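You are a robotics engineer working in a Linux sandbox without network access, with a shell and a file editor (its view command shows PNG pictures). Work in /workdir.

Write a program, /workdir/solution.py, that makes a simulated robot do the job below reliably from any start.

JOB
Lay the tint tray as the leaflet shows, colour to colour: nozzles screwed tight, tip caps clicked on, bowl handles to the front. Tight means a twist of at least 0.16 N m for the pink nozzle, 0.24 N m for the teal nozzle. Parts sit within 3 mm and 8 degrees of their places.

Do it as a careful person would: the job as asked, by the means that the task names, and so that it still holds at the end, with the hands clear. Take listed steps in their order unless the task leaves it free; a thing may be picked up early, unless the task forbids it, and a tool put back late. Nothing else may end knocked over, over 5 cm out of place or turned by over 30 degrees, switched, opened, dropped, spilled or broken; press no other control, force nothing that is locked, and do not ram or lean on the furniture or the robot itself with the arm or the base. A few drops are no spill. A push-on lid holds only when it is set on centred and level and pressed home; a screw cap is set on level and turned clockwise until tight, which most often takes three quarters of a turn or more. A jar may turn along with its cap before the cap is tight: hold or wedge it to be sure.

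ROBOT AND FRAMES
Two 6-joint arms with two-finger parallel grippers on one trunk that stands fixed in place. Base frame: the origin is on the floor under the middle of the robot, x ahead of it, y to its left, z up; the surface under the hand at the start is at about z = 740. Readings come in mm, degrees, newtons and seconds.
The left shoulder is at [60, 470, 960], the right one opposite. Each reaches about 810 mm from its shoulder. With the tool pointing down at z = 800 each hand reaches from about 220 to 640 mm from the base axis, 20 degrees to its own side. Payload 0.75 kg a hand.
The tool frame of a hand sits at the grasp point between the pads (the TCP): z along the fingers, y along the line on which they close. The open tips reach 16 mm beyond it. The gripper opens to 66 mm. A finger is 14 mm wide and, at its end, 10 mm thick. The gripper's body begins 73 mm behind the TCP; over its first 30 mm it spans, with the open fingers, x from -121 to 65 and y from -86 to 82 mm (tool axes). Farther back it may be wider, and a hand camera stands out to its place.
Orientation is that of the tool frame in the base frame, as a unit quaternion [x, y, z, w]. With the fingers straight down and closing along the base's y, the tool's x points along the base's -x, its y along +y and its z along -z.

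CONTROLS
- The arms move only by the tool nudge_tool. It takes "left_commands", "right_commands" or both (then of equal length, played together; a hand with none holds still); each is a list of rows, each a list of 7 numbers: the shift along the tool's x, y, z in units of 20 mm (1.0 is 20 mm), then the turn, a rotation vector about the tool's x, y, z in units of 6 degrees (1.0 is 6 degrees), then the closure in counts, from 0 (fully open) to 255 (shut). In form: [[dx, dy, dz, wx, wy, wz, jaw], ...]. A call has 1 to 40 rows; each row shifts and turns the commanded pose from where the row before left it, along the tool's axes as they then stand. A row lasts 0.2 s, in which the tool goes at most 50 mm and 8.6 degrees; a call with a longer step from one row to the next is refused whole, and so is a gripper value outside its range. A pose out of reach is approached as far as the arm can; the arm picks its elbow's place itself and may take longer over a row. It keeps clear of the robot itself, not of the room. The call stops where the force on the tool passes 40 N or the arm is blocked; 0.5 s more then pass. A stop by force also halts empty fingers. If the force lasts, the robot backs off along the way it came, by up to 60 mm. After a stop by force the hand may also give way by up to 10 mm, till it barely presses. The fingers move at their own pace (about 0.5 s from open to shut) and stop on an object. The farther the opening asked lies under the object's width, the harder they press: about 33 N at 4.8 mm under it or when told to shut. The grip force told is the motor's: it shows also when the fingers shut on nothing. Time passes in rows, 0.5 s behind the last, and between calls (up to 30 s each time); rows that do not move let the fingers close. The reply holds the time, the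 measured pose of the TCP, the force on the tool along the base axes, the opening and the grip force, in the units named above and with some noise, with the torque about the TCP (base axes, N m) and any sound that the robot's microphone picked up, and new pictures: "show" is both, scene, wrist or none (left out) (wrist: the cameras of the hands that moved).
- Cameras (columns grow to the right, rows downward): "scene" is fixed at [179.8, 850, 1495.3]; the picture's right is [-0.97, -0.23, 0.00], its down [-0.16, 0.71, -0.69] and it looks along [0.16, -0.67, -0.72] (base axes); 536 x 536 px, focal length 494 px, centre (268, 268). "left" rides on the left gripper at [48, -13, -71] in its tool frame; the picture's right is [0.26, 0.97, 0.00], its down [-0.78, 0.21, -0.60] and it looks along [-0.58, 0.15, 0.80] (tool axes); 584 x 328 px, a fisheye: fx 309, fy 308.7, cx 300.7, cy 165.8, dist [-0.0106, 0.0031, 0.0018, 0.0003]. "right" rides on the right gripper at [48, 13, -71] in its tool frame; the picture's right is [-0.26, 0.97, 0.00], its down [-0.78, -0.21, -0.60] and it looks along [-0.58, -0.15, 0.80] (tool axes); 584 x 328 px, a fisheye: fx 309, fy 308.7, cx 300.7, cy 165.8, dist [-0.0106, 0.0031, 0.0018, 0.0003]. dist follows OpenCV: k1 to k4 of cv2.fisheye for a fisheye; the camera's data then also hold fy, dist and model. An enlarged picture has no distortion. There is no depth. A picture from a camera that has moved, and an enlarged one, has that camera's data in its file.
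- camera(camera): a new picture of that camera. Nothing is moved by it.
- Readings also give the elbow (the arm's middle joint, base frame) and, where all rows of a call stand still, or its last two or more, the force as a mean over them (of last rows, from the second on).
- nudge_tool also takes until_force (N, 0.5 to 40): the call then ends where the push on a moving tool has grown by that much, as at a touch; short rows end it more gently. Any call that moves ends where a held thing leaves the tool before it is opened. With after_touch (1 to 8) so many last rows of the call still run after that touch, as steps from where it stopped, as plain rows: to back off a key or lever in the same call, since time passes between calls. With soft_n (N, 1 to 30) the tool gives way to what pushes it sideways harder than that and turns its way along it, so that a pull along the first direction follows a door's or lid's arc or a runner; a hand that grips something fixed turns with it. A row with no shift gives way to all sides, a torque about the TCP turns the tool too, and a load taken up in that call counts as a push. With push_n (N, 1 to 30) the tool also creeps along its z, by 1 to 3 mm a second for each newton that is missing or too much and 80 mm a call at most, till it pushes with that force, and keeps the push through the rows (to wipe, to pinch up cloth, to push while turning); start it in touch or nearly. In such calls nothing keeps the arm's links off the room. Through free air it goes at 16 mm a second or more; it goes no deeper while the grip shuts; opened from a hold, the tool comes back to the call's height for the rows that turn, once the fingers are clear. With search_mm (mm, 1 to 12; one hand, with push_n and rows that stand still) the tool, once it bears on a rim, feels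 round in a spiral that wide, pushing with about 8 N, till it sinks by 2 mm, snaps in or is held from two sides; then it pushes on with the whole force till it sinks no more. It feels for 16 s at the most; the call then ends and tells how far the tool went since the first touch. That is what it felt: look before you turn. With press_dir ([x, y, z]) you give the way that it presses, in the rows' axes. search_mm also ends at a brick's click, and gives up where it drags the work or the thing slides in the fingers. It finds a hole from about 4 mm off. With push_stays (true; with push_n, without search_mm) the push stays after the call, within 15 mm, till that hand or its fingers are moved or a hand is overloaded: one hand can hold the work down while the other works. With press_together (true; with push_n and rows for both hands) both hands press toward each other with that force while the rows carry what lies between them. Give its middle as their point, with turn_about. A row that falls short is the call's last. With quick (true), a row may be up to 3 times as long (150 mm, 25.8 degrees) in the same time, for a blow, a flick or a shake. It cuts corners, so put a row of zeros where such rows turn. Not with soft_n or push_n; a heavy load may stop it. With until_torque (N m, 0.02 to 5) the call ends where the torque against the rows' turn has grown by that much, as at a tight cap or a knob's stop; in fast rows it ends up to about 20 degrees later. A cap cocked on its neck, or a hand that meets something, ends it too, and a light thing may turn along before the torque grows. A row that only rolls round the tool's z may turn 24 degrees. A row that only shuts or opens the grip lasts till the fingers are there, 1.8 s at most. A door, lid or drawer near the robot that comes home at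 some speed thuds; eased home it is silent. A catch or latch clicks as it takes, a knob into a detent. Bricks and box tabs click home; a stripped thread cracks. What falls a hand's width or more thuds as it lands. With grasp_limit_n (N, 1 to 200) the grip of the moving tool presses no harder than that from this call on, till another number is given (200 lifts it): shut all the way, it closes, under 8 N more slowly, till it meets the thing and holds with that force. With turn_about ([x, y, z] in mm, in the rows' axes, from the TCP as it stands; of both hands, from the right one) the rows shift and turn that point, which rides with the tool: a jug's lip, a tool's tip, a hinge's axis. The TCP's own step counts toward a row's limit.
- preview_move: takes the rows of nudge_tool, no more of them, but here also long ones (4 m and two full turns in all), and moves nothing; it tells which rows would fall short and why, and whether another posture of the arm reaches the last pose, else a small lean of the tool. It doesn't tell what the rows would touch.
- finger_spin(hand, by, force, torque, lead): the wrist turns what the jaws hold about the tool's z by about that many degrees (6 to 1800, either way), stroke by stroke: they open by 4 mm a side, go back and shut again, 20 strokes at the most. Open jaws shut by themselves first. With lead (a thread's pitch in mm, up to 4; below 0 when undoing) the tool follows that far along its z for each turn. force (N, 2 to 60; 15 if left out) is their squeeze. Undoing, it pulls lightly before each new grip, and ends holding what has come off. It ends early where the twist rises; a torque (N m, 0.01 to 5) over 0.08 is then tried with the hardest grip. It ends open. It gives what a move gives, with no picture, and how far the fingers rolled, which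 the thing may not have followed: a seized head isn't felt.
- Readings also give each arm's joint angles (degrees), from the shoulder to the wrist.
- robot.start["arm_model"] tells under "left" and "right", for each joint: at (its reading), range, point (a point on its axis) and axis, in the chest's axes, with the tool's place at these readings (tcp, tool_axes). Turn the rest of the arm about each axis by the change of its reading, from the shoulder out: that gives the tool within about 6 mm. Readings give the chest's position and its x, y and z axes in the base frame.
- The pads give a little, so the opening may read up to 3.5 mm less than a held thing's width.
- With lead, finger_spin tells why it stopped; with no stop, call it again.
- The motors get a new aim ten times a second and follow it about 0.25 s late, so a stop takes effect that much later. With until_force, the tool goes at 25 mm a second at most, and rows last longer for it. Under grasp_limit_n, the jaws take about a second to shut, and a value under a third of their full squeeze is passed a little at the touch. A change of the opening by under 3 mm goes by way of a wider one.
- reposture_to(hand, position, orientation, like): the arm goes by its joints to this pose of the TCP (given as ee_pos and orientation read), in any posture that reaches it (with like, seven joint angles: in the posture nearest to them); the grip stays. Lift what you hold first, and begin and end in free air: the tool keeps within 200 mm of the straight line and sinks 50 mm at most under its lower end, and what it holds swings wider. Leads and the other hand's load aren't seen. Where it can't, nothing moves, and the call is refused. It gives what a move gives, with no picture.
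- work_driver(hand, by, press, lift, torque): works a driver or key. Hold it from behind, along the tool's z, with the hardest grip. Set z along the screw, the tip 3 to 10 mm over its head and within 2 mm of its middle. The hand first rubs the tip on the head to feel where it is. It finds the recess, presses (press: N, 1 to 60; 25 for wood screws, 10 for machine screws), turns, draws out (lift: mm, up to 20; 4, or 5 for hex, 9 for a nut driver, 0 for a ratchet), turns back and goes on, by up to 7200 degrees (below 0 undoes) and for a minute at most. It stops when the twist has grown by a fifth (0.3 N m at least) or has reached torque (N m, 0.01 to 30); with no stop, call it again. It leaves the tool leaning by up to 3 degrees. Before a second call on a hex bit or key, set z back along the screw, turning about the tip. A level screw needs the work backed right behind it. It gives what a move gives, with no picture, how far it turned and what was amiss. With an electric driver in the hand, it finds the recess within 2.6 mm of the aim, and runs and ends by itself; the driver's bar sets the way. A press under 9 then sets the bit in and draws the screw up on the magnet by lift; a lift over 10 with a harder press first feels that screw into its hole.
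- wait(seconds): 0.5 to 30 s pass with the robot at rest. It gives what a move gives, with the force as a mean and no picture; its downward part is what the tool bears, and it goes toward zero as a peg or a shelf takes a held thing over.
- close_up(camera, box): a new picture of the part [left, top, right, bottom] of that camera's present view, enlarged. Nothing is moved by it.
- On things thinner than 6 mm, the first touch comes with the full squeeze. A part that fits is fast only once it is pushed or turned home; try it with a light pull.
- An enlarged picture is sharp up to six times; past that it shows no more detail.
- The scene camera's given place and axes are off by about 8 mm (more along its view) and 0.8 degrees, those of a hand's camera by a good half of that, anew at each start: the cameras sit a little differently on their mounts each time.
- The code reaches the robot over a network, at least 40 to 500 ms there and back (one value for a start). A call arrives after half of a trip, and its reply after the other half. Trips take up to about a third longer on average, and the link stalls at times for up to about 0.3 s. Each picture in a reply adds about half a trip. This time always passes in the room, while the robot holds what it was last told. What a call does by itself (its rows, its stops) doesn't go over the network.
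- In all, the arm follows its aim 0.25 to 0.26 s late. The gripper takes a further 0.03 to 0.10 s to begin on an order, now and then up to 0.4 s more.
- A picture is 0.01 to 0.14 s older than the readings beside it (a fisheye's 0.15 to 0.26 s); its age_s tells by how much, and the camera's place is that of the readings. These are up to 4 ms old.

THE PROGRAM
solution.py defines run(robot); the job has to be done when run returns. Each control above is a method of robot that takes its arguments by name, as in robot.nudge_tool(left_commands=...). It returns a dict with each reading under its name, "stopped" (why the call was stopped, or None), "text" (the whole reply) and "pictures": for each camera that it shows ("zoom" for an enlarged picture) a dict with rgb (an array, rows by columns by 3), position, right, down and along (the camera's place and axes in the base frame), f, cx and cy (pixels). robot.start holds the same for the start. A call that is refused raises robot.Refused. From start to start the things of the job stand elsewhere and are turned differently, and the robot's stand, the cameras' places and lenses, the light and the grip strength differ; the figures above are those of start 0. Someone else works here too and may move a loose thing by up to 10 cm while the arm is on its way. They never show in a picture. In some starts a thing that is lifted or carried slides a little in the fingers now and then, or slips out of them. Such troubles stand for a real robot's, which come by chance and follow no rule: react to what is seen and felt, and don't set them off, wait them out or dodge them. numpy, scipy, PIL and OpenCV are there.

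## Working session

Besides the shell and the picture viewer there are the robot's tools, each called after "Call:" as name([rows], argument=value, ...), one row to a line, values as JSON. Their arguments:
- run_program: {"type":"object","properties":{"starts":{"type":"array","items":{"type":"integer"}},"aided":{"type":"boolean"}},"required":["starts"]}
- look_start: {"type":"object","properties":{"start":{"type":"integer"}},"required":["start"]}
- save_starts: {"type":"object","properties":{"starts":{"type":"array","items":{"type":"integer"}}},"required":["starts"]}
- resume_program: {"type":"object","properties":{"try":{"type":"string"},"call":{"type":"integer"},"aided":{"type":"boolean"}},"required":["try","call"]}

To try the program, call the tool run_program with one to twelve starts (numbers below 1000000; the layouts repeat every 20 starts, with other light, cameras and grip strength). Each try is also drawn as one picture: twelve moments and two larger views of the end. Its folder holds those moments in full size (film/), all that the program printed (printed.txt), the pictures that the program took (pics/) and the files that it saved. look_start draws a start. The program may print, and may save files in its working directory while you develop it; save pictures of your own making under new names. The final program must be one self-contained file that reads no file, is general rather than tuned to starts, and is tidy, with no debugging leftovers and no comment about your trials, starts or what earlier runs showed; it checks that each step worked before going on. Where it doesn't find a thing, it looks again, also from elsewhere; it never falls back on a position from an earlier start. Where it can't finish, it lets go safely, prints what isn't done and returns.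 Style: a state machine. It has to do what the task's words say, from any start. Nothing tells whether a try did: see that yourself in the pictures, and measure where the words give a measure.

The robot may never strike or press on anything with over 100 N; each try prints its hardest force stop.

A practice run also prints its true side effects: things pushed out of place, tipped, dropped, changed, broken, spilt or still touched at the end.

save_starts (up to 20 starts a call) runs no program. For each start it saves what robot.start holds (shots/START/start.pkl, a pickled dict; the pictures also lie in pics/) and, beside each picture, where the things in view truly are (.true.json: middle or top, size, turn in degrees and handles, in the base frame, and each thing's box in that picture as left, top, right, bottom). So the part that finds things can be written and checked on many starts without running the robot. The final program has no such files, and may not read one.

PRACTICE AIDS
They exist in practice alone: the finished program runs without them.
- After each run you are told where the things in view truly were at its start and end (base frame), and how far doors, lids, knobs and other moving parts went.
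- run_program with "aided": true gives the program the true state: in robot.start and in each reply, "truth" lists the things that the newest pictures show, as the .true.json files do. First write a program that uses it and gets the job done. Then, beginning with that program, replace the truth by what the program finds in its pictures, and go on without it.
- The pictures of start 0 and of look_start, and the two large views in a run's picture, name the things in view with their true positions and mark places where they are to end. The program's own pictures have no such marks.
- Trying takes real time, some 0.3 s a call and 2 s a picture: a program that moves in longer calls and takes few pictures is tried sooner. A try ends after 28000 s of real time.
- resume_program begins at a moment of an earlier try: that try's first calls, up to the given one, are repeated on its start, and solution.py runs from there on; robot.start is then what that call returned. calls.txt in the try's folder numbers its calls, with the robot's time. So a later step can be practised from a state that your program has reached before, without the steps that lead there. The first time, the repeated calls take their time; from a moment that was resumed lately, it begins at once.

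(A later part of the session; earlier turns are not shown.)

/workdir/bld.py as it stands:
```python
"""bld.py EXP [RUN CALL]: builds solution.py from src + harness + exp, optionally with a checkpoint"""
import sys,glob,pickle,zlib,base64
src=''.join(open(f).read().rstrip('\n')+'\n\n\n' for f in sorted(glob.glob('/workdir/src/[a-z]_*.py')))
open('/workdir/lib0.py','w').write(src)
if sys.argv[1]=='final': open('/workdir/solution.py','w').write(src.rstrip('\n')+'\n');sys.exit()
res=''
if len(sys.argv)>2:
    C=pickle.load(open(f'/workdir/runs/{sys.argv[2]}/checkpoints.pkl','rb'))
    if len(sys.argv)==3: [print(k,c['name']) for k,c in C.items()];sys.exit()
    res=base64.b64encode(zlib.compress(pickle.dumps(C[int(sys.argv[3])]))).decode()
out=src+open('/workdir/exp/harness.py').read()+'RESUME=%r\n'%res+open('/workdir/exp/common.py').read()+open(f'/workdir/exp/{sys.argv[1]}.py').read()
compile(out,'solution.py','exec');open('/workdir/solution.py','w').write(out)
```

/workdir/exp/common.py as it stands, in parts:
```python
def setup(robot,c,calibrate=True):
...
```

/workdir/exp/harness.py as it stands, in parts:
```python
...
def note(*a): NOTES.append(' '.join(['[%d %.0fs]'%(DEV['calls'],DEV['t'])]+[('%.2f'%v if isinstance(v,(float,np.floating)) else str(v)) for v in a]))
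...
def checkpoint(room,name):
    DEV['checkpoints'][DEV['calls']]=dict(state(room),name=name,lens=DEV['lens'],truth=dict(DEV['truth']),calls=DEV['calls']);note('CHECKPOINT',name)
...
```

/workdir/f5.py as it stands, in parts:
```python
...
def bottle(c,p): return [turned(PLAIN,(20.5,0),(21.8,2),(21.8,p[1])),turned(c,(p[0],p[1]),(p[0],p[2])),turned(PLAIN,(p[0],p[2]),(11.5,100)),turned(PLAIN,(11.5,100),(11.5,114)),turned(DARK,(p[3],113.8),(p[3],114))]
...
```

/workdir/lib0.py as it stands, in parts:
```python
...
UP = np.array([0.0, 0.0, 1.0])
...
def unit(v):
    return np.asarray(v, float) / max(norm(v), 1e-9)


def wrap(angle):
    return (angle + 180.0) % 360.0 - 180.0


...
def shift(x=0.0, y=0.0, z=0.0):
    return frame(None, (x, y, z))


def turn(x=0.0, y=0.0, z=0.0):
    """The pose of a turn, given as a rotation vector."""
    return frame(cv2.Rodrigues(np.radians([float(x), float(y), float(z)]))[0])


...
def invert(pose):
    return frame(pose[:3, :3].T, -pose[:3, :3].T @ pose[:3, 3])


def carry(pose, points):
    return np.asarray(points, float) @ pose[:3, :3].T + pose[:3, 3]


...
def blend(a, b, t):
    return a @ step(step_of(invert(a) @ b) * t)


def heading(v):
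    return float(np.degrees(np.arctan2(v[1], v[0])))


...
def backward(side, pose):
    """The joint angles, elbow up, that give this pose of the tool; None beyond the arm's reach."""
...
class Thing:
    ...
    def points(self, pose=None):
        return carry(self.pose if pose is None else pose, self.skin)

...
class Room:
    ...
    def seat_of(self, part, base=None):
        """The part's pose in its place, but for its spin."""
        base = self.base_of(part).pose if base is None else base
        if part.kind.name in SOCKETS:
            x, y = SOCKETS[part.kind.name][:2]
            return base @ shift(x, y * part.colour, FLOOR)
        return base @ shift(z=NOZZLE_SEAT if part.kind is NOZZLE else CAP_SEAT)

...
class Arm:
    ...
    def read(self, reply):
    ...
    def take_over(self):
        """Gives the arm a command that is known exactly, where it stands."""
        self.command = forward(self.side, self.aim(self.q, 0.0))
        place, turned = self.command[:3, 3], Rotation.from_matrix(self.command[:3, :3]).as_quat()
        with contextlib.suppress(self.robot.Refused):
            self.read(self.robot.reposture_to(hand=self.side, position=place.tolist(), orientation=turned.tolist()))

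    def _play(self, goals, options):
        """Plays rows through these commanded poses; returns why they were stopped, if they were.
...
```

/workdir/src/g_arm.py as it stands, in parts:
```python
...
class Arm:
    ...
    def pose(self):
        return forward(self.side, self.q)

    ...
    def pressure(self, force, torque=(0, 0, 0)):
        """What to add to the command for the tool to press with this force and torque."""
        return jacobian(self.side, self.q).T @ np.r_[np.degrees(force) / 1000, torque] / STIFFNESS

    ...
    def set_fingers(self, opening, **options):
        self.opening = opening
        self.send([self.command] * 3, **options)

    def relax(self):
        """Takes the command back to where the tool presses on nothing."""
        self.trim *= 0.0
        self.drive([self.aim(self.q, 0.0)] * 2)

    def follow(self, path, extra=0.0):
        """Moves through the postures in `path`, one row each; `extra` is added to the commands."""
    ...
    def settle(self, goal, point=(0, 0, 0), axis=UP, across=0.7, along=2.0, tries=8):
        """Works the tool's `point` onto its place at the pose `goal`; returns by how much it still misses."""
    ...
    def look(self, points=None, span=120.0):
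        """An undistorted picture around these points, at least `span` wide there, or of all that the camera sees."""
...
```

```bash
cd /workdir; python bld.py x3 022_start2; grep -n "STROKE\|CHECK" runs/022_start2/notes.txt | cut -c1-230; head -3 runs/022_start2/calls.txt | cut -c1-200; wc -l runs/022_start2/calls.txt; sed -n '262,272p' runs/022_start2/calls.txt | cut -c1-160
```

```text
197 nozzle on
267 nearly tight
3:[197 307s] CHECKPOINT nozzle on
5:[200 312s] STROKE 0 8 [-1.25 -1.9   7.88  0.14  1.75  0.04] tw -0.15 tz 0.17 Fz 10 nozzle [411.0, 90.0, 878.0] yaw -89.0 tilt 2 | banded bottle [412.0, 92.0, 804.0] yaw -103.0 tilt 2
7:[208 327s] STROKE 1 8 [-4.87 -1.38  6.15 -0.67  0.26 -0.25] tw 0.09 tz 0.18 Fz 8 nozzle [409.0, 92.0, 878.0] yaw -169.0 tilt 2 | banded bottle [412.0, 93.0, 805.0] yaw -108.0 tilt 2
9:[215 342s] STROKE 2 8 [-4.97 -1.76  6.37 -0.65  0.3  -0.06] tw 0.05 tz 0.21 Fz 9 nozzle [409.0, 91.0, 877.0] yaw 111.0 tilt 2 | banded bottle [412.0, 92.0, 805.0] yaw -111.0 tilt 2
11:[225 360s] STROKE 3 14 [-5.56 -4.5   3.55 -1.04  0.8  -0.46] tw 0.04 tz 0.22 Fz 14 nozzle [408.0, 88.0, 877.0] yaw 30.0 tilt 4 | banded bottle [412.0, 91.0, 805.0] yaw -115.0 tilt 4
13:[234 377s] STROKE 4 14 [-4.36 -3.94  2.81 -1.47  0.7  -0.4 ] tw -0.02 tz 0.16 Fz 16 nozzle [410.0, 89.0, 876.0] yaw -53.0 tilt 3 | banded bottle [412.0, 91.0, 805.0] yaw -120.0 tilt 3
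15:[249 401s] STROKE 5 14 [-4.65 -4.55  0.53 -1.33  0.81 -0.38] tw 0.02 tz 0.19 Fz 15 nozzle [409.0, 88.0, 875.0] yaw -135.0 tilt 3 | banded bottle [412.0, 91.0, 805.0] yaw -122.0 tilt 3
17:[257 417s] STROKE 6 20 [-8.85 -6.21  1.56 -1.45  1.82 -0.5 ] tw -0.01 tz 0.22 Fz 20 nozzle [403.0, 86.0, 875.0] yaw 147.0 tilt 7 | banded bottle [409.0, 90.0, 805.0] yaw -125.0 tilt 7
19:[265 433s] STROKE 7 20 [-7.83 -6.9  -0.24 -1.71  1.99 -0.56] tw 0.01 tz 0.19 Fz 19 nozzle [406.0, 86.0, 874.0] yaw 70.0 tilt 6 | banded bottle [410.0, 90.0, 805.0] yaw -128.0 tilt 6
20:[267 436s] CHECKPOINT nearly tight
30:[287 460s] STROKE 8 20 [-11.41  -3.11  -1.21   0.43   4.25  -0.82] tw -0.04 tz 0.08 Fz 22 nozzle [402.0, 89.0, 874.0] yaw -9.0 tilt 6 | banded bottle [408.0, 92.0, 805.0] yaw -130.0 tilt 6
40:[310 489s] STROKE 9 20 [-11.42  -3.16  -0.28   0.22   4.5   -0.74] tw -0.18 tz 0.20 Fz 22 nozzle [402.0, 89.0, 873.0] yaw -84.0 tilt 6 | banded bottle [409.0, 92.0, 805.0] yaw -152.0 tilt 6
50:[331 516s] STROKE 10 20 [-10.97  -3.8   -1.39   0.52   4.14  -0.73] tw -0.09 tz 0.08 Fz 23 nozzle [405.0, 89.0, 873.0] yaw -160.0 tilt 5 | banded bottle [410.0, 92.0, 805.0] yaw 132.0 tilt 5
60:[354 545s] STROKE 11 20 [-12.48  -4.85  -4.81  -0.06   4.43  -0.64] tw -0.18 tz 0.16 Fz 23 nozzle [402.0, 87.0, 873.0] yaw 122.0 tilt 7 | banded bottle [409.0, 91.0, 806.0] yaw 58.0 tilt 7
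70:[377 574s] STROKE 12 20 [-10.97  -4.01  -2.22   0.12   4.11  -0.67] tw -0.18 tz 0.17 Fz 22 nozzle [404.0, 89.0, 873.0] yaw 45.0 tilt 5 | banded bottle [410.0, 91.0, 805.0] yaw -18.0 tilt 5
1 0.9 s reposture_to
2 1.8 s reposture_to
3 6.3 s nudge_tool
380 runs/022_start2/calls.txt
262 427.8 s nudge_tool
263 430.4 s nudge_tool
264 433.1 s nudge_tool
265 433.3 s close_up
266 434.6 s nudge_tool
267 436.1 s nudge_tool
268 440.8 s nudge_tool
269 441.8 s nudge_tool
270 443.3 s nudge_tool
271 445.3 s nudge_tool
272 445.5 s close_up
```

```bash
cd /workdir; sed -i 's/^STIFFNESS = .*/STIFFNESS = np.radians([160.0, 250.0, 400.0, 100.0, 100.0, 22.0])/' src/g_arm.py
cat > exp/x8.py <<'E'
def work(robot,c):
    room,sight,hands=setup(robot,c)
    part=room.parts[2];arm=room.arms[1];bottle=room.parts[0];T=DEV['truth']
    grip=part.grip;foot=grip[:3,3];centre=room.seat_of(part)[:3,3];well=bottle.pose[:3,3]+[0,0,11]
    a0=heading((arm.pose@grip)[:3,0])+45
    def at(a,z=0,tilt=0,way=180): return shift(*well)@turn(z=way)@turn(y=tilt)@turn(z=-way)@shift(*-well)@shift(*centre+[0,0,z])@turn(z=a0+a)@invert(grip)
    def go(goal,F,n=4): arm.follow([backward(arm.side,blend(arm.pose,goal,(k+1)/n)) for k in range(n)],extra=arm.pressure(F))
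    def log(*a):
        arm.look(part.points(),60);n,b=T['pink nozzle'],T['pink banded bottle']
        note(*a,'tw %.2f tz %.2f F'%(arm.torque@(arm.pose@grip)[:3,2],arm.torque[2]),arm.force.round(),'noz',n['centre'],n['tilt'],'bot',b['yaw'],b['tilt'],'rel',wrap(n['yaw']-b['yaw']),'tray',T.get('tint tray',{}).get('centre'),'foot',carry(arm.pose,foot)-centre)
    def regrip(a,hi):
        arm.relax();arm.set_fingers(44);arm.load=None
        arm.follow([backward(arm.side,at(b,1)) for b in np.linspace(a,hi,10)[1:]]);arm.settle(at(hi,1),foot,across=1.0,along=1.5)
        arm.set_fingers(0,grasp_limit_n=200);arm.load=part;log('regrip',arm.gap)
    a=-45
    for s in range(2):
        regrip(a,35)
        for a in(-5,-45): go(at(a),-UP*8)
        log('stroke')
    checkpoint(room,'seated')
    for tilt,S,F in((6,5,15),(6,10,15),(7,15,20),(9,10,15)):
        regrip(a,25);force=np.array([-S,0,-F])
        go(at(25,0,tilt/2),force*[.3,1,1]);go(at(25,0,tilt),force);log('WEDGE',tilt,S,F)
        for a in(19,13,7,1,-5,-15):
            go(at(a,0,tilt),force,3);log('  turn',a)
        go(at(a),-UP*5)
    arm.relax();arm.set_fingers(44);arm.load=None;log('end')
E
python bld.py x8 022_start2 267
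```

```text
(no output)
```

Call:
resume_program(try="022_start2", call=267, aided=true)

```text
start 2: the program ran to its end; ended at 574 s after 109 calls; force stops 0; side effects: none; picture: runs/025_start2/film.png
truly, at the start (base frame, mm): tint tray middle [353.0, 56.0, 766.0], turned -88.0 degrees; pink colour bowl middle [538.0, 395.0, 766.0], turned -15.0 degrees; pink banded bottle middle [594.0, -240.0, 797.0], turned 135.0 degrees; pink tint tube middle [287.0, -200.0, 750.0], turned 15.0 degrees; pink colour brush middle [543.0, 132.0, 753.0], turned 170.0 degrees; teal colour bowl middle [350.0, 356.0, 766.0], turned 30.0 degrees; teal banded bottle middle [543.0, -64.0, 797.0], turned 90.0 degrees; teal tint tube middle [373.0, -198.0, 750.0], turned 3.0 degrees; teal colour brush middle [590.0, 93.0, 753.0], turned 170.0 degrees; pink nozzle middle [569.0, -128.0, 765.0], turned -122.0 degrees; pink tip cap middle [464.0, -188.0, 749.0], turned 100.0 degrees; teal nozzle middle [503.0, -142.0, 765.0], turned 171.0 degrees; teal tip cap middle [528.0, -192.0, 749.0], turned -59.0 degrees; brush rest middle [567.0, 112.0, 745.0], turned -100.0 degrees
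truly, at the end (base frame, mm): tint tray middle [352.0, 56.0, 766.0], turned -88.0 degrees; pink colour bowl middle [538.0, 395.0, 766.0], turned -15.0 degrees; pink banded bottle middle [413.0, 94.0, 804.0], turned 113.0 degrees; pink tint tube middle [287.0, -200.0, 750.0], turned 15.0 degrees; pink colour brush middle [543.0, 132.0, 753.0], turned 170.0 degrees; teal colour bowl middle [350.0, 356.0, 766.0], turned 30.0 degrees; teal banded bottle middle [416.0, 22.0, 804.0], turned 104.0 degrees; teal tint tube middle [373.0, -198.0, 750.0], turned 3.0 degrees; teal colour brush middle [590.0, 93.0, 753.0], turned 170.0 degrees; pink nozzle middle [413.0, 94.0, 872.0], turned 170.0 degrees; brush rest middle [567.0, 112.0, 745.0], turned -100.0 degrees; pink mailer right front ear middle [305.0, 712.0, 741.0], turned to -0.0 degrees (shut 90.0, open 0.0); tint tray leaflet middle [778.0, 179.0, 873.0], turned -96.0 degrees; pink mailer right inner wall middle [385.0, 634.0, 741.0], turned to -0.0 degrees (shut 90.0, open 0.0); pink mailer right wall top middle [385.0, 667.0, 741.0], turned to -0.0 degrees (shut 90.0, open 0.0); pink mailer right outer wall middle [385.0, 701.0, 741.0], turned to -0.0 degrees (shut 90.0, open 0.0)
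truly, parts that move: pink mailer right front ear turns from 90 (shut) to 0 (open) degrees: -0 at the start, -0 to -0 on the way, -0 at the end; pink mailer right inner wall turns from 90 (shut) to 0 (open) degrees: -0 at the start, -0 to -0 on the way, -0 at the end; pink mailer right wall top turns from 90 (shut) to 0 (open) degrees: -0 at the start, -0 to -0 on the way, -0 at the end; pink mailer right outer wall turns from 90 (shut) to 0 (open) degrees: -0 at the start, -0 to -0 on the way, -0 at the end
```

```bash
cd /workdir; cut -c1-200 runs/025_start2/notes.txt | sed 's/\.0,/,/g; s/\.0\]/]/g'
```

```text
[272 443s] regrip 30.00 tw -0.07 tz -0.07 F [-13. -16.   1.] noz [413, 94, 874] 0 bot -129.00 0 rel -162.00 tray [353, 56, 766] foot [ 0.75 -0.87  0.88]
[275 448s] stroke tw 0.16 tz 0.16 F [-11. -22.   9.] noz [413, 94, 873] 0 bot -137.00 0 rel 126.00 tray [353, 56, 766] foot [-1.24  0.4   0.37]
[284 462s] regrip 30.00 tw 0.10 tz 0.10 F [16. 18.  6.] noz [413, 94, 873] 0 bot -137.00 0 rel 125.00 tray [353, 56, 766] foot [0.11 0.31 0.9 ]
[287 468s] stroke tw 0.22 tz 0.22 F [-10. -21.   8.] noz [414, 94, 872] 0 bot -174.00 0 rel 83.00 tray [353, 56, 766] foot [-0.1   0.47  1.07]
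[287 468s] CHECKPOINT seated
[294 478s] regrip 30.10 tw 0.04 tz 0.04 F [-11. -15.   1.] noz [412, 94, 873] 1 bot -174.00 1 rel 83.00 tray [353, 56, 766] foot [-0.58 -0.98  0.35]
[297 482s] WEDGE 6 5 15 tw 0.04 tz 0.03 F [16. 17.  9.] noz [400, 93, 874] 7 bot -173.00 7 rel 82.00 tray [353, 56, 766] foot [-10.39  -2.23   1.72]
[299 484s]   turn 19 tw 0.16 tz 0.13 F [16. 16. 12.] noz [399, 93, 874] 7 bot -174.00 7 rel 77.00 tray [353, 56, 766] foot [-11.36  -1.78   1.55]
[301 485s]   turn 13 tw 0.08 tz 0.04 F [14. 14. 11.] noz [398, 93, 874] 8 bot -175.00 8 rel 73.00 tray [353, 56, 766] foot [-11.73  -1.89   1.4 ]
[303 487s]   turn 7 tw 0.08 tz 0.08 F [8. 6. 8.] noz [398, 93, 874] 7 bot -177.00 8 rel 69.00 tray [353, 56, 766] foot [-12.11  -1.68   1.65]
[305 489s]   turn 1 tw 0.05 tz 0.00 F [ 2. -4. 21.] noz [398, 94, 874] 7 bot 180.00 8 rel 65.00 tray [353, 56, 766] foot [-12.16  -0.52   1.43]
[307 491s]   turn -5 tw 0.03 tz 0.04 F [ -6. -16.  17.] noz [399, 95, 874] 7 bot 174.00 7 rel 66.00 tray [353, 56, 766] foot [-11.57   0.23   1.45]
[309 493s]   turn -15 tw 0.09 tz 0.10 F [ -5. -17.  17.] noz [399, 95, 874] 7 bot 164.00 7 rel 66.00 tray [353, 56, 766] foot [-12.54   0.28   1.5 ]
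[315 502s] regrip 30.10 tw -0.02 tz -0.02 F [-14. -18.   1.] noz [413, 93, 873] 0 bot 163.00 0 rel 65.00 tray [353, 56, 766] foot [-0.3  -0.95  0.62]
[318 506s] WEDGE 6 10 15 tw 0.06 tz 0.03 F [20. 14. 11.] noz [397, 93, 874] 8 bot 164.00 8 rel 66.00 tray [353, 56, 766] foot [-12.74  -1.45   2.09]
[320 508s]   turn 19 tw 0.19 tz 0.17 F [20. 15.  9.] noz [397, 93, 874] 8 bot 159.00 8 rel 66.00 tray [353, 56, 766] foot [-13.    -1.69   2.21]
[322 510s]   turn 13 tw 0.03 tz 0.10 F [ 9. -1.  7.] noz [396, 92, 874] 9 bot 152.00 9 rel 67.00 tray [352, 56, 766] foot [-13.83  -1.83   2.22]
[324 512s]   turn 7 tw 0.16 tz 0.12 F [13.  5. 22.] noz [397, 96, 874] 8 bot 150.00 8 rel 63.00 tray [352, 56, 766] foot [-13.48   1.37   1.89]
[326 514s]   turn 1 tw 0.14 tz 0.15 F [12.  7. 21.] noz [397, 97, 874] 8 bot 149.00 9 rel 58.00 tray [352, 56, 766] foot [-13.25   2.25   1.85]
[328 516s]   turn -5 tw 0.20 tz 0.26 F [ 9. -1. 18.] noz [397, 96, 874] 8 bot 145.00 8 rel 57.00 tray [352, 56, 766] foot [-12.93   1.75   1.77]
[330 518s]   turn -15 tw 0.13 tz 0.16 F [  0. -16.  16.] noz [396, 95, 874] 9 bot 134.00 9 rel 57.00 tray [352, 56, 766] foot [-14.23   0.74   1.65]
[336 528s] regrip 30.00 tw 0.15 tz 0.15 F [10. 13.  7.] noz [413, 94, 872] 0 bot 133.00 0 rel 57.00 tray [352, 56, 766] foot [0.32 0.48 1.31]
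[339 532s] WEDGE 7 15 20 tw -0.11 tz -0.13 F [23. 15. 15.] noz [393, 93, 874] 10 bot 134.00 10 rel 57.00 tray [352, 56, 766] foot [-15.73  -1.39   3.06]
[341 534s]   turn 19 tw -0.05 tz -0.01 F [13.  1. 12.] noz [390, 93, 874] 11 bot 129.00 11 rel 57.00 tray [352, 56, 766] foot [-18.53  -1.01   3.06]
[343 536s]   turn 13 tw 0.26 tz 0.23 F [15.  6. 19.] noz [386, 97, 873] 14 bot 125.00 14 rel 58.00 tray [352, 56, 766] foot [-22.06   2.4    2.32]
[345 538s]   turn 7 tw 0.38 tz 0.35 F [ 7. -4. 26.] noz [384, 99, 873] 15 bot 124.00 15 rel 58.00 tray [352, 56, 766] foot [-23.45   4.25   0.97]
[347 540s]   turn 1 tw 0.33 tz 0.30 F [15. 11. 27.] noz [384, 101, 873] 15 bot 124.00 15 rel 58.00 tray [352, 56, 766] foot [-23.74   5.82  -0.37]
[349 541s]   turn -5 tw 0.30 tz 0.29 F [10.  4. 25.] noz [384, 102, 873] 15 bot 124.00 15 rel 59.00 tray [352, 56, 766] foot [-24.56   4.98  -1.39]
[351 543s]   turn -15 tw 0.33 tz 0.39 F [ -0. -20.  20.] noz [384, 102, 873] 15 bot 124.00 15 rel 59.00 tray [352, 56, 766] foot [-26.     4.32  -1.83]
[357 553s] regrip 30.10 tw -0.09 tz -0.09 F [-17. -23.   0.] noz [413, 94, 873] 0 bot 124.00 0 rel 57.00 tray [352, 56, 766] foot [ 0.18 -0.3   1.9 ]
[360 557s] WEDGE 9 10 15 tw 0.02 tz 0.00 F [19. 15. 10.] noz [391, 95, 874] 11 bot 126.00 11 rel 58.00 tray [352, 56, 766] foot [-17.65   0.56   3.51]
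[362 559s]   turn 19 tw 0.29 tz 0.27 F [19. 14. 11.] noz [390, 95, 874] 12 bot 121.00 12 rel 58.00 tray [352, 56, 766] foot [-18.75   0.53   3.49]
[364 561s]   turn 13 tw 0.38 tz 0.38 F [19. 16. 10.] noz [389, 93, 874] 12 bot 119.00 12 rel 58.00 tray [352, 56, 766] foot [-19.61   0.1    3.59]
[366 563s]   turn 7 tw 0.49 tz 0.42 F [10.  0. 23.] noz [389, 93, 874] 12 bot 118.00 12 rel 58.00 tray [352, 56, 766] foot [-18.65   1.51   3.52]
[368 565s]   turn 1 tw 0.42 tz 0.35 F [14.  8. 22.] noz [390, 93, 874] 12 bot 117.00 12 rel 57.00 tray [352, 56, 766] foot [-17.25   2.37   3.5 ]
[370 567s]   turn -5 tw 0.48 tz 0.52 F [13.  3. 21.] noz [390, 92, 874] 12 bot 116.00 12 rel 57.00 tray [352, 56, 766] foot [-16.17   1.88   3.34]
[372 569s]   turn -15 tw 0.57 tz 0.64 F [  4. -14.  17.] noz [390, 90, 874] 12 bot 115.00 12 rel 57.00 tray [352, 56, 766] foot [-14.92   0.45   3.15]
[376 574s] end tw -0.05 tz -0.05 F [-2. -4. -0.] noz [413, 94, 872] 0 bot 113.00 0 rel 57.00 tray [352, 56, 766] foot [ 0.64 -0.18  1.92]
[376 574s] END cpu 4
```

```bash
cd /workdir; python - <<'E'
s=open('exp/x8.py').read()
head=s[:s.index("    a=-45\n")].replace("a0=heading((arm.pose@grip)[:3,0])+45","a0=heading((arm.pose@grip)[:3,0])+45;note(arm.q,arm.pose[:3,1])")
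open('exp/x9.py','w').write(head+'''    a=-45
    for tilt,S,F,ut in((9,5,12,0.2),(10,6,12,0.25),(11,8,12,0.35),(12,10,15,0.6),(12,10,15,1.5)):
        regrip(a,20);y=at(0)[:3,1];y=y*-np.sign(y[0]);way=heading(y);force=S*unit(y*[1,1,0])-F*UP
        go(at(20,0,tilt/2,way),force*[.3,.3,1]);go(at(20,0,tilt,way),force);log('WEDGE',tilt,S,F,way)
        for a in(10,0,-10,-20):
            send=arm.send;res=[]
            arm.send=lambda g:res.append(arm._play(g,dict(until_torque=ut)))
            go(at(a,0,tilt,way),force,5);del arm.send
            log('  turn',a,res)
            if res[0]: arm.take_over();break
        a=heading((arm.pose@grip)[:3,0])-a0;a=wrap(a)
        go(at(a),-UP*5)
    arm.relax();arm.set_fingers(44);arm.load=None;log('end')
''')
E
python bld.py x9 025_start2 287; grep -n "" runs/025_start2/calls.txt | sed -n '286,288p'
```

```text
286:286 467.7 s nudge_tool
287:287 467.8 s close_up
288:288 469.0 s nudge_tool
```

Call:
resume_program(try="025_start2", call=287, aided=true)

```text
start 2: the program ran to its end; ended at 576 s after 79 calls; force stops 0; side effects: none; picture: runs/026_start2/film.png
truly, at the start (base frame, mm): tint tray middle [353.0, 56.0, 766.0], turned -88.0 degrees; pink colour bowl middle [538.0, 395.0, 766.0], turned -15.0 degrees; pink banded bottle middle [594.0, -240.0, 797.0], turned 135.0 degrees; pink tint tube middle [287.0, -200.0, 750.0], turned 15.0 degrees; pink colour brush middle [543.0, 132.0, 753.0], turned 170.0 degrees; teal colour bowl middle [350.0, 356.0, 766.0], turned 30.0 degrees; teal banded bottle middle [543.0, -64.0, 797.0], turned 90.0 degrees; teal tint tube middle [373.0, -198.0, 750.0], turned 3.0 degrees; teal colour brush middle [590.0, 93.0, 753.0], turned 170.0 degrees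; pink nozzle middle [569.0, -128.0, 765.0], turned -122.0 degrees; pink tip cap middle [464.0, -188.0, 749.0], turned 100.0 degrees; teal nozzle middle [503.0, -142.0, 765.0], turned 171.0 degrees; teal tip cap middle [528.0, -192.0, 749.0], turned -59.0 degrees; brush rest middle [567.0, 112.0, 745.0], turned -100.0 degrees
truly, at the end (base frame, mm): tint tray middle [350.0, 55.0, 766.0], turned -88.0 degrees; pink colour bowl middle [538.0, 395.0, 766.0], turned -15.0 degrees; pink banded bottle middle [412.0, 93.0, 804.0], turned 162.0 degrees; pink tint tube middle [287.0, -200.0, 750.0], turned 15.0 degrees; pink colour brush middle [543.0, 132.0, 753.0], turned 170.0 degrees; teal colour bowl middle [350.0, 356.0, 766.0], turned 30.0 degrees; teal banded bottle middle [414.0, 22.0, 804.0], turned 104.0 degrees; teal tint tube middle [373.0, -198.0, 750.0], turned 3.0 degrees; teal colour brush middle [590.0, 93.0, 753.0], turned 170.0 degrees; pink nozzle middle [412.0, 93.0, 872.0], turned -141.0 degrees; brush rest middle [567.0, 112.0, 745.0], turned -100.0 degrees; pink mailer right front ear middle [305.0, 712.0, 741.0], turned to -0.0 degrees (shut 90.0, open 0.0); tint tray leaflet middle [778.0, 179.0, 873.0], turned -96.0 degrees; pink mailer right inner wall middle [385.0, 634.0, 741.0], turned to -0.0 degrees (shut 90.0, open 0.0); pink mailer right wall top middle [385.0, 667.0, 741.0], turned to -0.0 degrees (shut 90.0, open 0.0); pink mailer right outer wall middle [385.0, 701.0, 741.0], turned to -0.0 degrees (shut 90.0, open 0.0)
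truly, parts that move: pink mailer right front ear turns from 90 (shut) to 0 (open) degrees: -0 at the start, -0 to -0 on the way, -0 at the end; pink mailer right inner wall turns from 90 (shut) to 0 (open) degrees: -0 at the start, -0 to -0 on the way, -0 at the end; pink mailer right wall top turns from 90 (shut) to 0 (open) degrees: -0 at the start, -0 to -0 on the way, -0 at the end; pink mailer right outer wall turns from 90 (shut) to 0 (open) degrees: -0 at the start, -0 to -0 on the way, -0 at the end
```

```bash
cd /workdir; cat > nt.sh <<'E'
#!/bin/bash
# nt.sh RUN [grep pattern]
cut -c1-${W:-210} runs/$1*/notes.txt | sed 's/\.0,/,/g; s/\.0\]/]/g; s/\.00 / /g; s/  */ /g' | grep -E "${2:-.}"
E
chmod +x nt.sh; ./nt.sh 026
```

```text
[287 0s] [ 64.54 61.38 31.29 23.67 67.32 -52.87] [-0.29 0.96 0. ]
[293 476s] regrip 30.10 tw -0.07 tz -0.07 F [-14. -21. -1.] noz [413, 93, 873] 0 bot -173 0 rel 81 tray [353, 56, 766] foot [-0.05 -0.63 0.5 ]
[296 480s] WEDGE 9 5 12 152.09 tw 0.12 tz 0.11 F [16. 15. 7.] noz [397, 101, 874] 9 bot -172 9 rel 81 tray [353, 56, 766] foot [-12.86 5.65 2.44]
[298 483s] turn 10 [None] tw 0.14 tz 0.10 F [16. 17. 8.] noz [396, 102, 874] 10 bot -172 10 rel 71 tray [353, 56, 766] foot [-13.5 6.06 2.35]
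[300 486s] turn 0 [None] tw 0.18 tz 0.21 F [ 5. -2. 12.] noz [396, 102, 874] 10 bot -173 10 rel 63 tray [353, 56, 766] foot [-13.85 6.16 2.34]
[301 489s] text: stopped in row 5 (right hand): the torque grew by the amount asked; the commanded pose is now the measured one
[302 489s] turn -10 ['stopped in row 5 (right hand): the torque grew by the amount asked; the commanded pose is now the measured one'] tw 0.06 tz 0.02 F [-1. -0. 2.] noz [397, 103, 874] 10 bot -175 
[309 499s] regrip 30.20 tw 0.04 tz 0.04 F [-1. -2. 4.] noz [414, 94, 872] 0 bot -175 0 rel 57 tray [353, 56, 766] foot [ 0.57 -0.35 1.33]
[312 503s] WEDGE 10 6 12 152.09 tw 0.12 tz 0.09 F [18. 17. 9.] noz [396, 102, 874] 10 bot -175 10 rel 57 tray [353, 56, 766] foot [-13.65 5.98 3.3 ]
[313 505s] text: stopped in row 3 (right hand): the torque grew by the amount asked; the commanded pose is now the measured one
[314 505s] turn 10 ['stopped in row 3 (right hand): the torque grew by the amount asked; the commanded pose is now the measured one'] tw -0.09 tz 0 F [ -9. -15. -3.] noz [395, 100, 874] 10 bot -176.
[321 516s] regrip 29.80 tw -0.08 tz -0.08 F [-15. -20. 1.] noz [414, 94, 872] 0 bot -177 0 rel 57 tray [352, 55, 766] foot [ 0.84 -0.95 1.07]
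[324 520s] WEDGE 11 8 12 152.09 tw -0.07 tz -0.01 F [13. 4. 6.] noz [395, 103, 874] 10 bot -176 10 rel 57 tray [352, 55, 766] foot [-13.88 5.69 2.8 ]
[325 521s] text: stopped in row 3 (right hand): the torque grew by the amount asked; the commanded pose is now the measured one
[326 521s] turn 10 ['stopped in row 3 (right hand): the torque grew by the amount asked; the commanded pose is now the measured one'] tw -0.03 tz 0.01 F [ -5. -10. 1.] noz [395, 101, 874] 10 bot -177.
[333 531s] regrip 29.80 tw 0.05 tz 0.05 F [ 9. 12. 7.] noz [414, 94, 872] 1 bot -178 1 rel 57 tray [352, 55, 766] foot [ 0.97 -0.54 1.16]
[336 535s] WEDGE 12 10 15 152.09 tw -0.02 tz -0.07 F [12. -1. 14.] noz [394, 103, 874] 11 bot -177 11 rel 56 tray [352, 55, 766] foot [-14.36 5.68 2.84]
[338 539s] turn 10 [None] tw 0.07 tz 0.02 F [10. -4. 10.] noz [393, 101, 874] 11 bot 177 11 rel 57 tray [352, 55, 766] foot [-15.77 5.13 3.22]
[340 541s] turn 0 [None] tw -0.02 tz -0.01 F [ 4. -15. 19.] noz [390, 104, 873] 13 bot 168 13 rel 58 tray [352, 55, 766] foot [-18.51 8.2 2.53]
[342 543s] turn -10 [None] tw 0.50 tz 0.55 F [ -1. -22. 17.] noz [387, 107, 873] 15 bot 164 15 rel 57 tray [352, 55, 766] foot [-20.5 10.79 2.3 ]
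[344 546s] turn -20 [None] tw 0.64 tz 0.70 F [ 3. -18. 17.] noz [385, 106, 873] 15 bot 163 15 rel 58 tray [352, 55, 766] foot [-20.37 12.05 2.63]
[351 557s] regrip 30.30 tw 0.10 tz 0.10 F [2. 1. 3.] noz [412, 93, 872] 0 bot 163 0 rel 57 tray [352, 55, 766] foot [-1.17 -0.62 1.36]
[354 561s] WEDGE 12 10 15 152.09 tw -0.10 tz -0.12 F [16. 11. 10.] noz [389, 105, 873] 13 bot 165 13 rel 57 tray [352, 55, 766] foot [-19.28 8.72 3.4 ]
[356 563s] turn 10 [None] tw 0.42 tz 0.40 F [17. 13. 11.] noz [385, 105, 873] 15 bot 163 15 rel 58 tray [352, 55, 766] foot [-21.43 11.53 3.35]
[358 565s] turn 0 [None] tw 0.45 tz 0.40 F [ 6. -10. 21.] noz [382, 105, 873] 16 bot 163 16 rel 58 tray [351, 55, 766] foot [-23.26 13.4 3.68]
[360 568s] turn -10 [None] tw 0.66 tz 0.72 F [ -0. -18. 18.] noz [380, 104, 873] 17 bot 163 17 rel 58 tray [351, 55, 766] foot [-23.36 13.89 3.8 ]
[362 570s] turn -20 [None] tw 0.75 tz 0.77 F [ 2. -15. 19.] noz [378, 103, 872] 18 bot 163 18 rel 58 tray [350, 55, 766] foot [-22.73 14.22 4.36]
[366 576s] end tw 0.06 tz 0.06 F [-3. -7. -2.] noz [412, 93, 872] 0 bot 162 0 rel 57 tray [350, 55, 766] foot [-3.63 3.06 3.67]
[366 576s] END cpu 3
```

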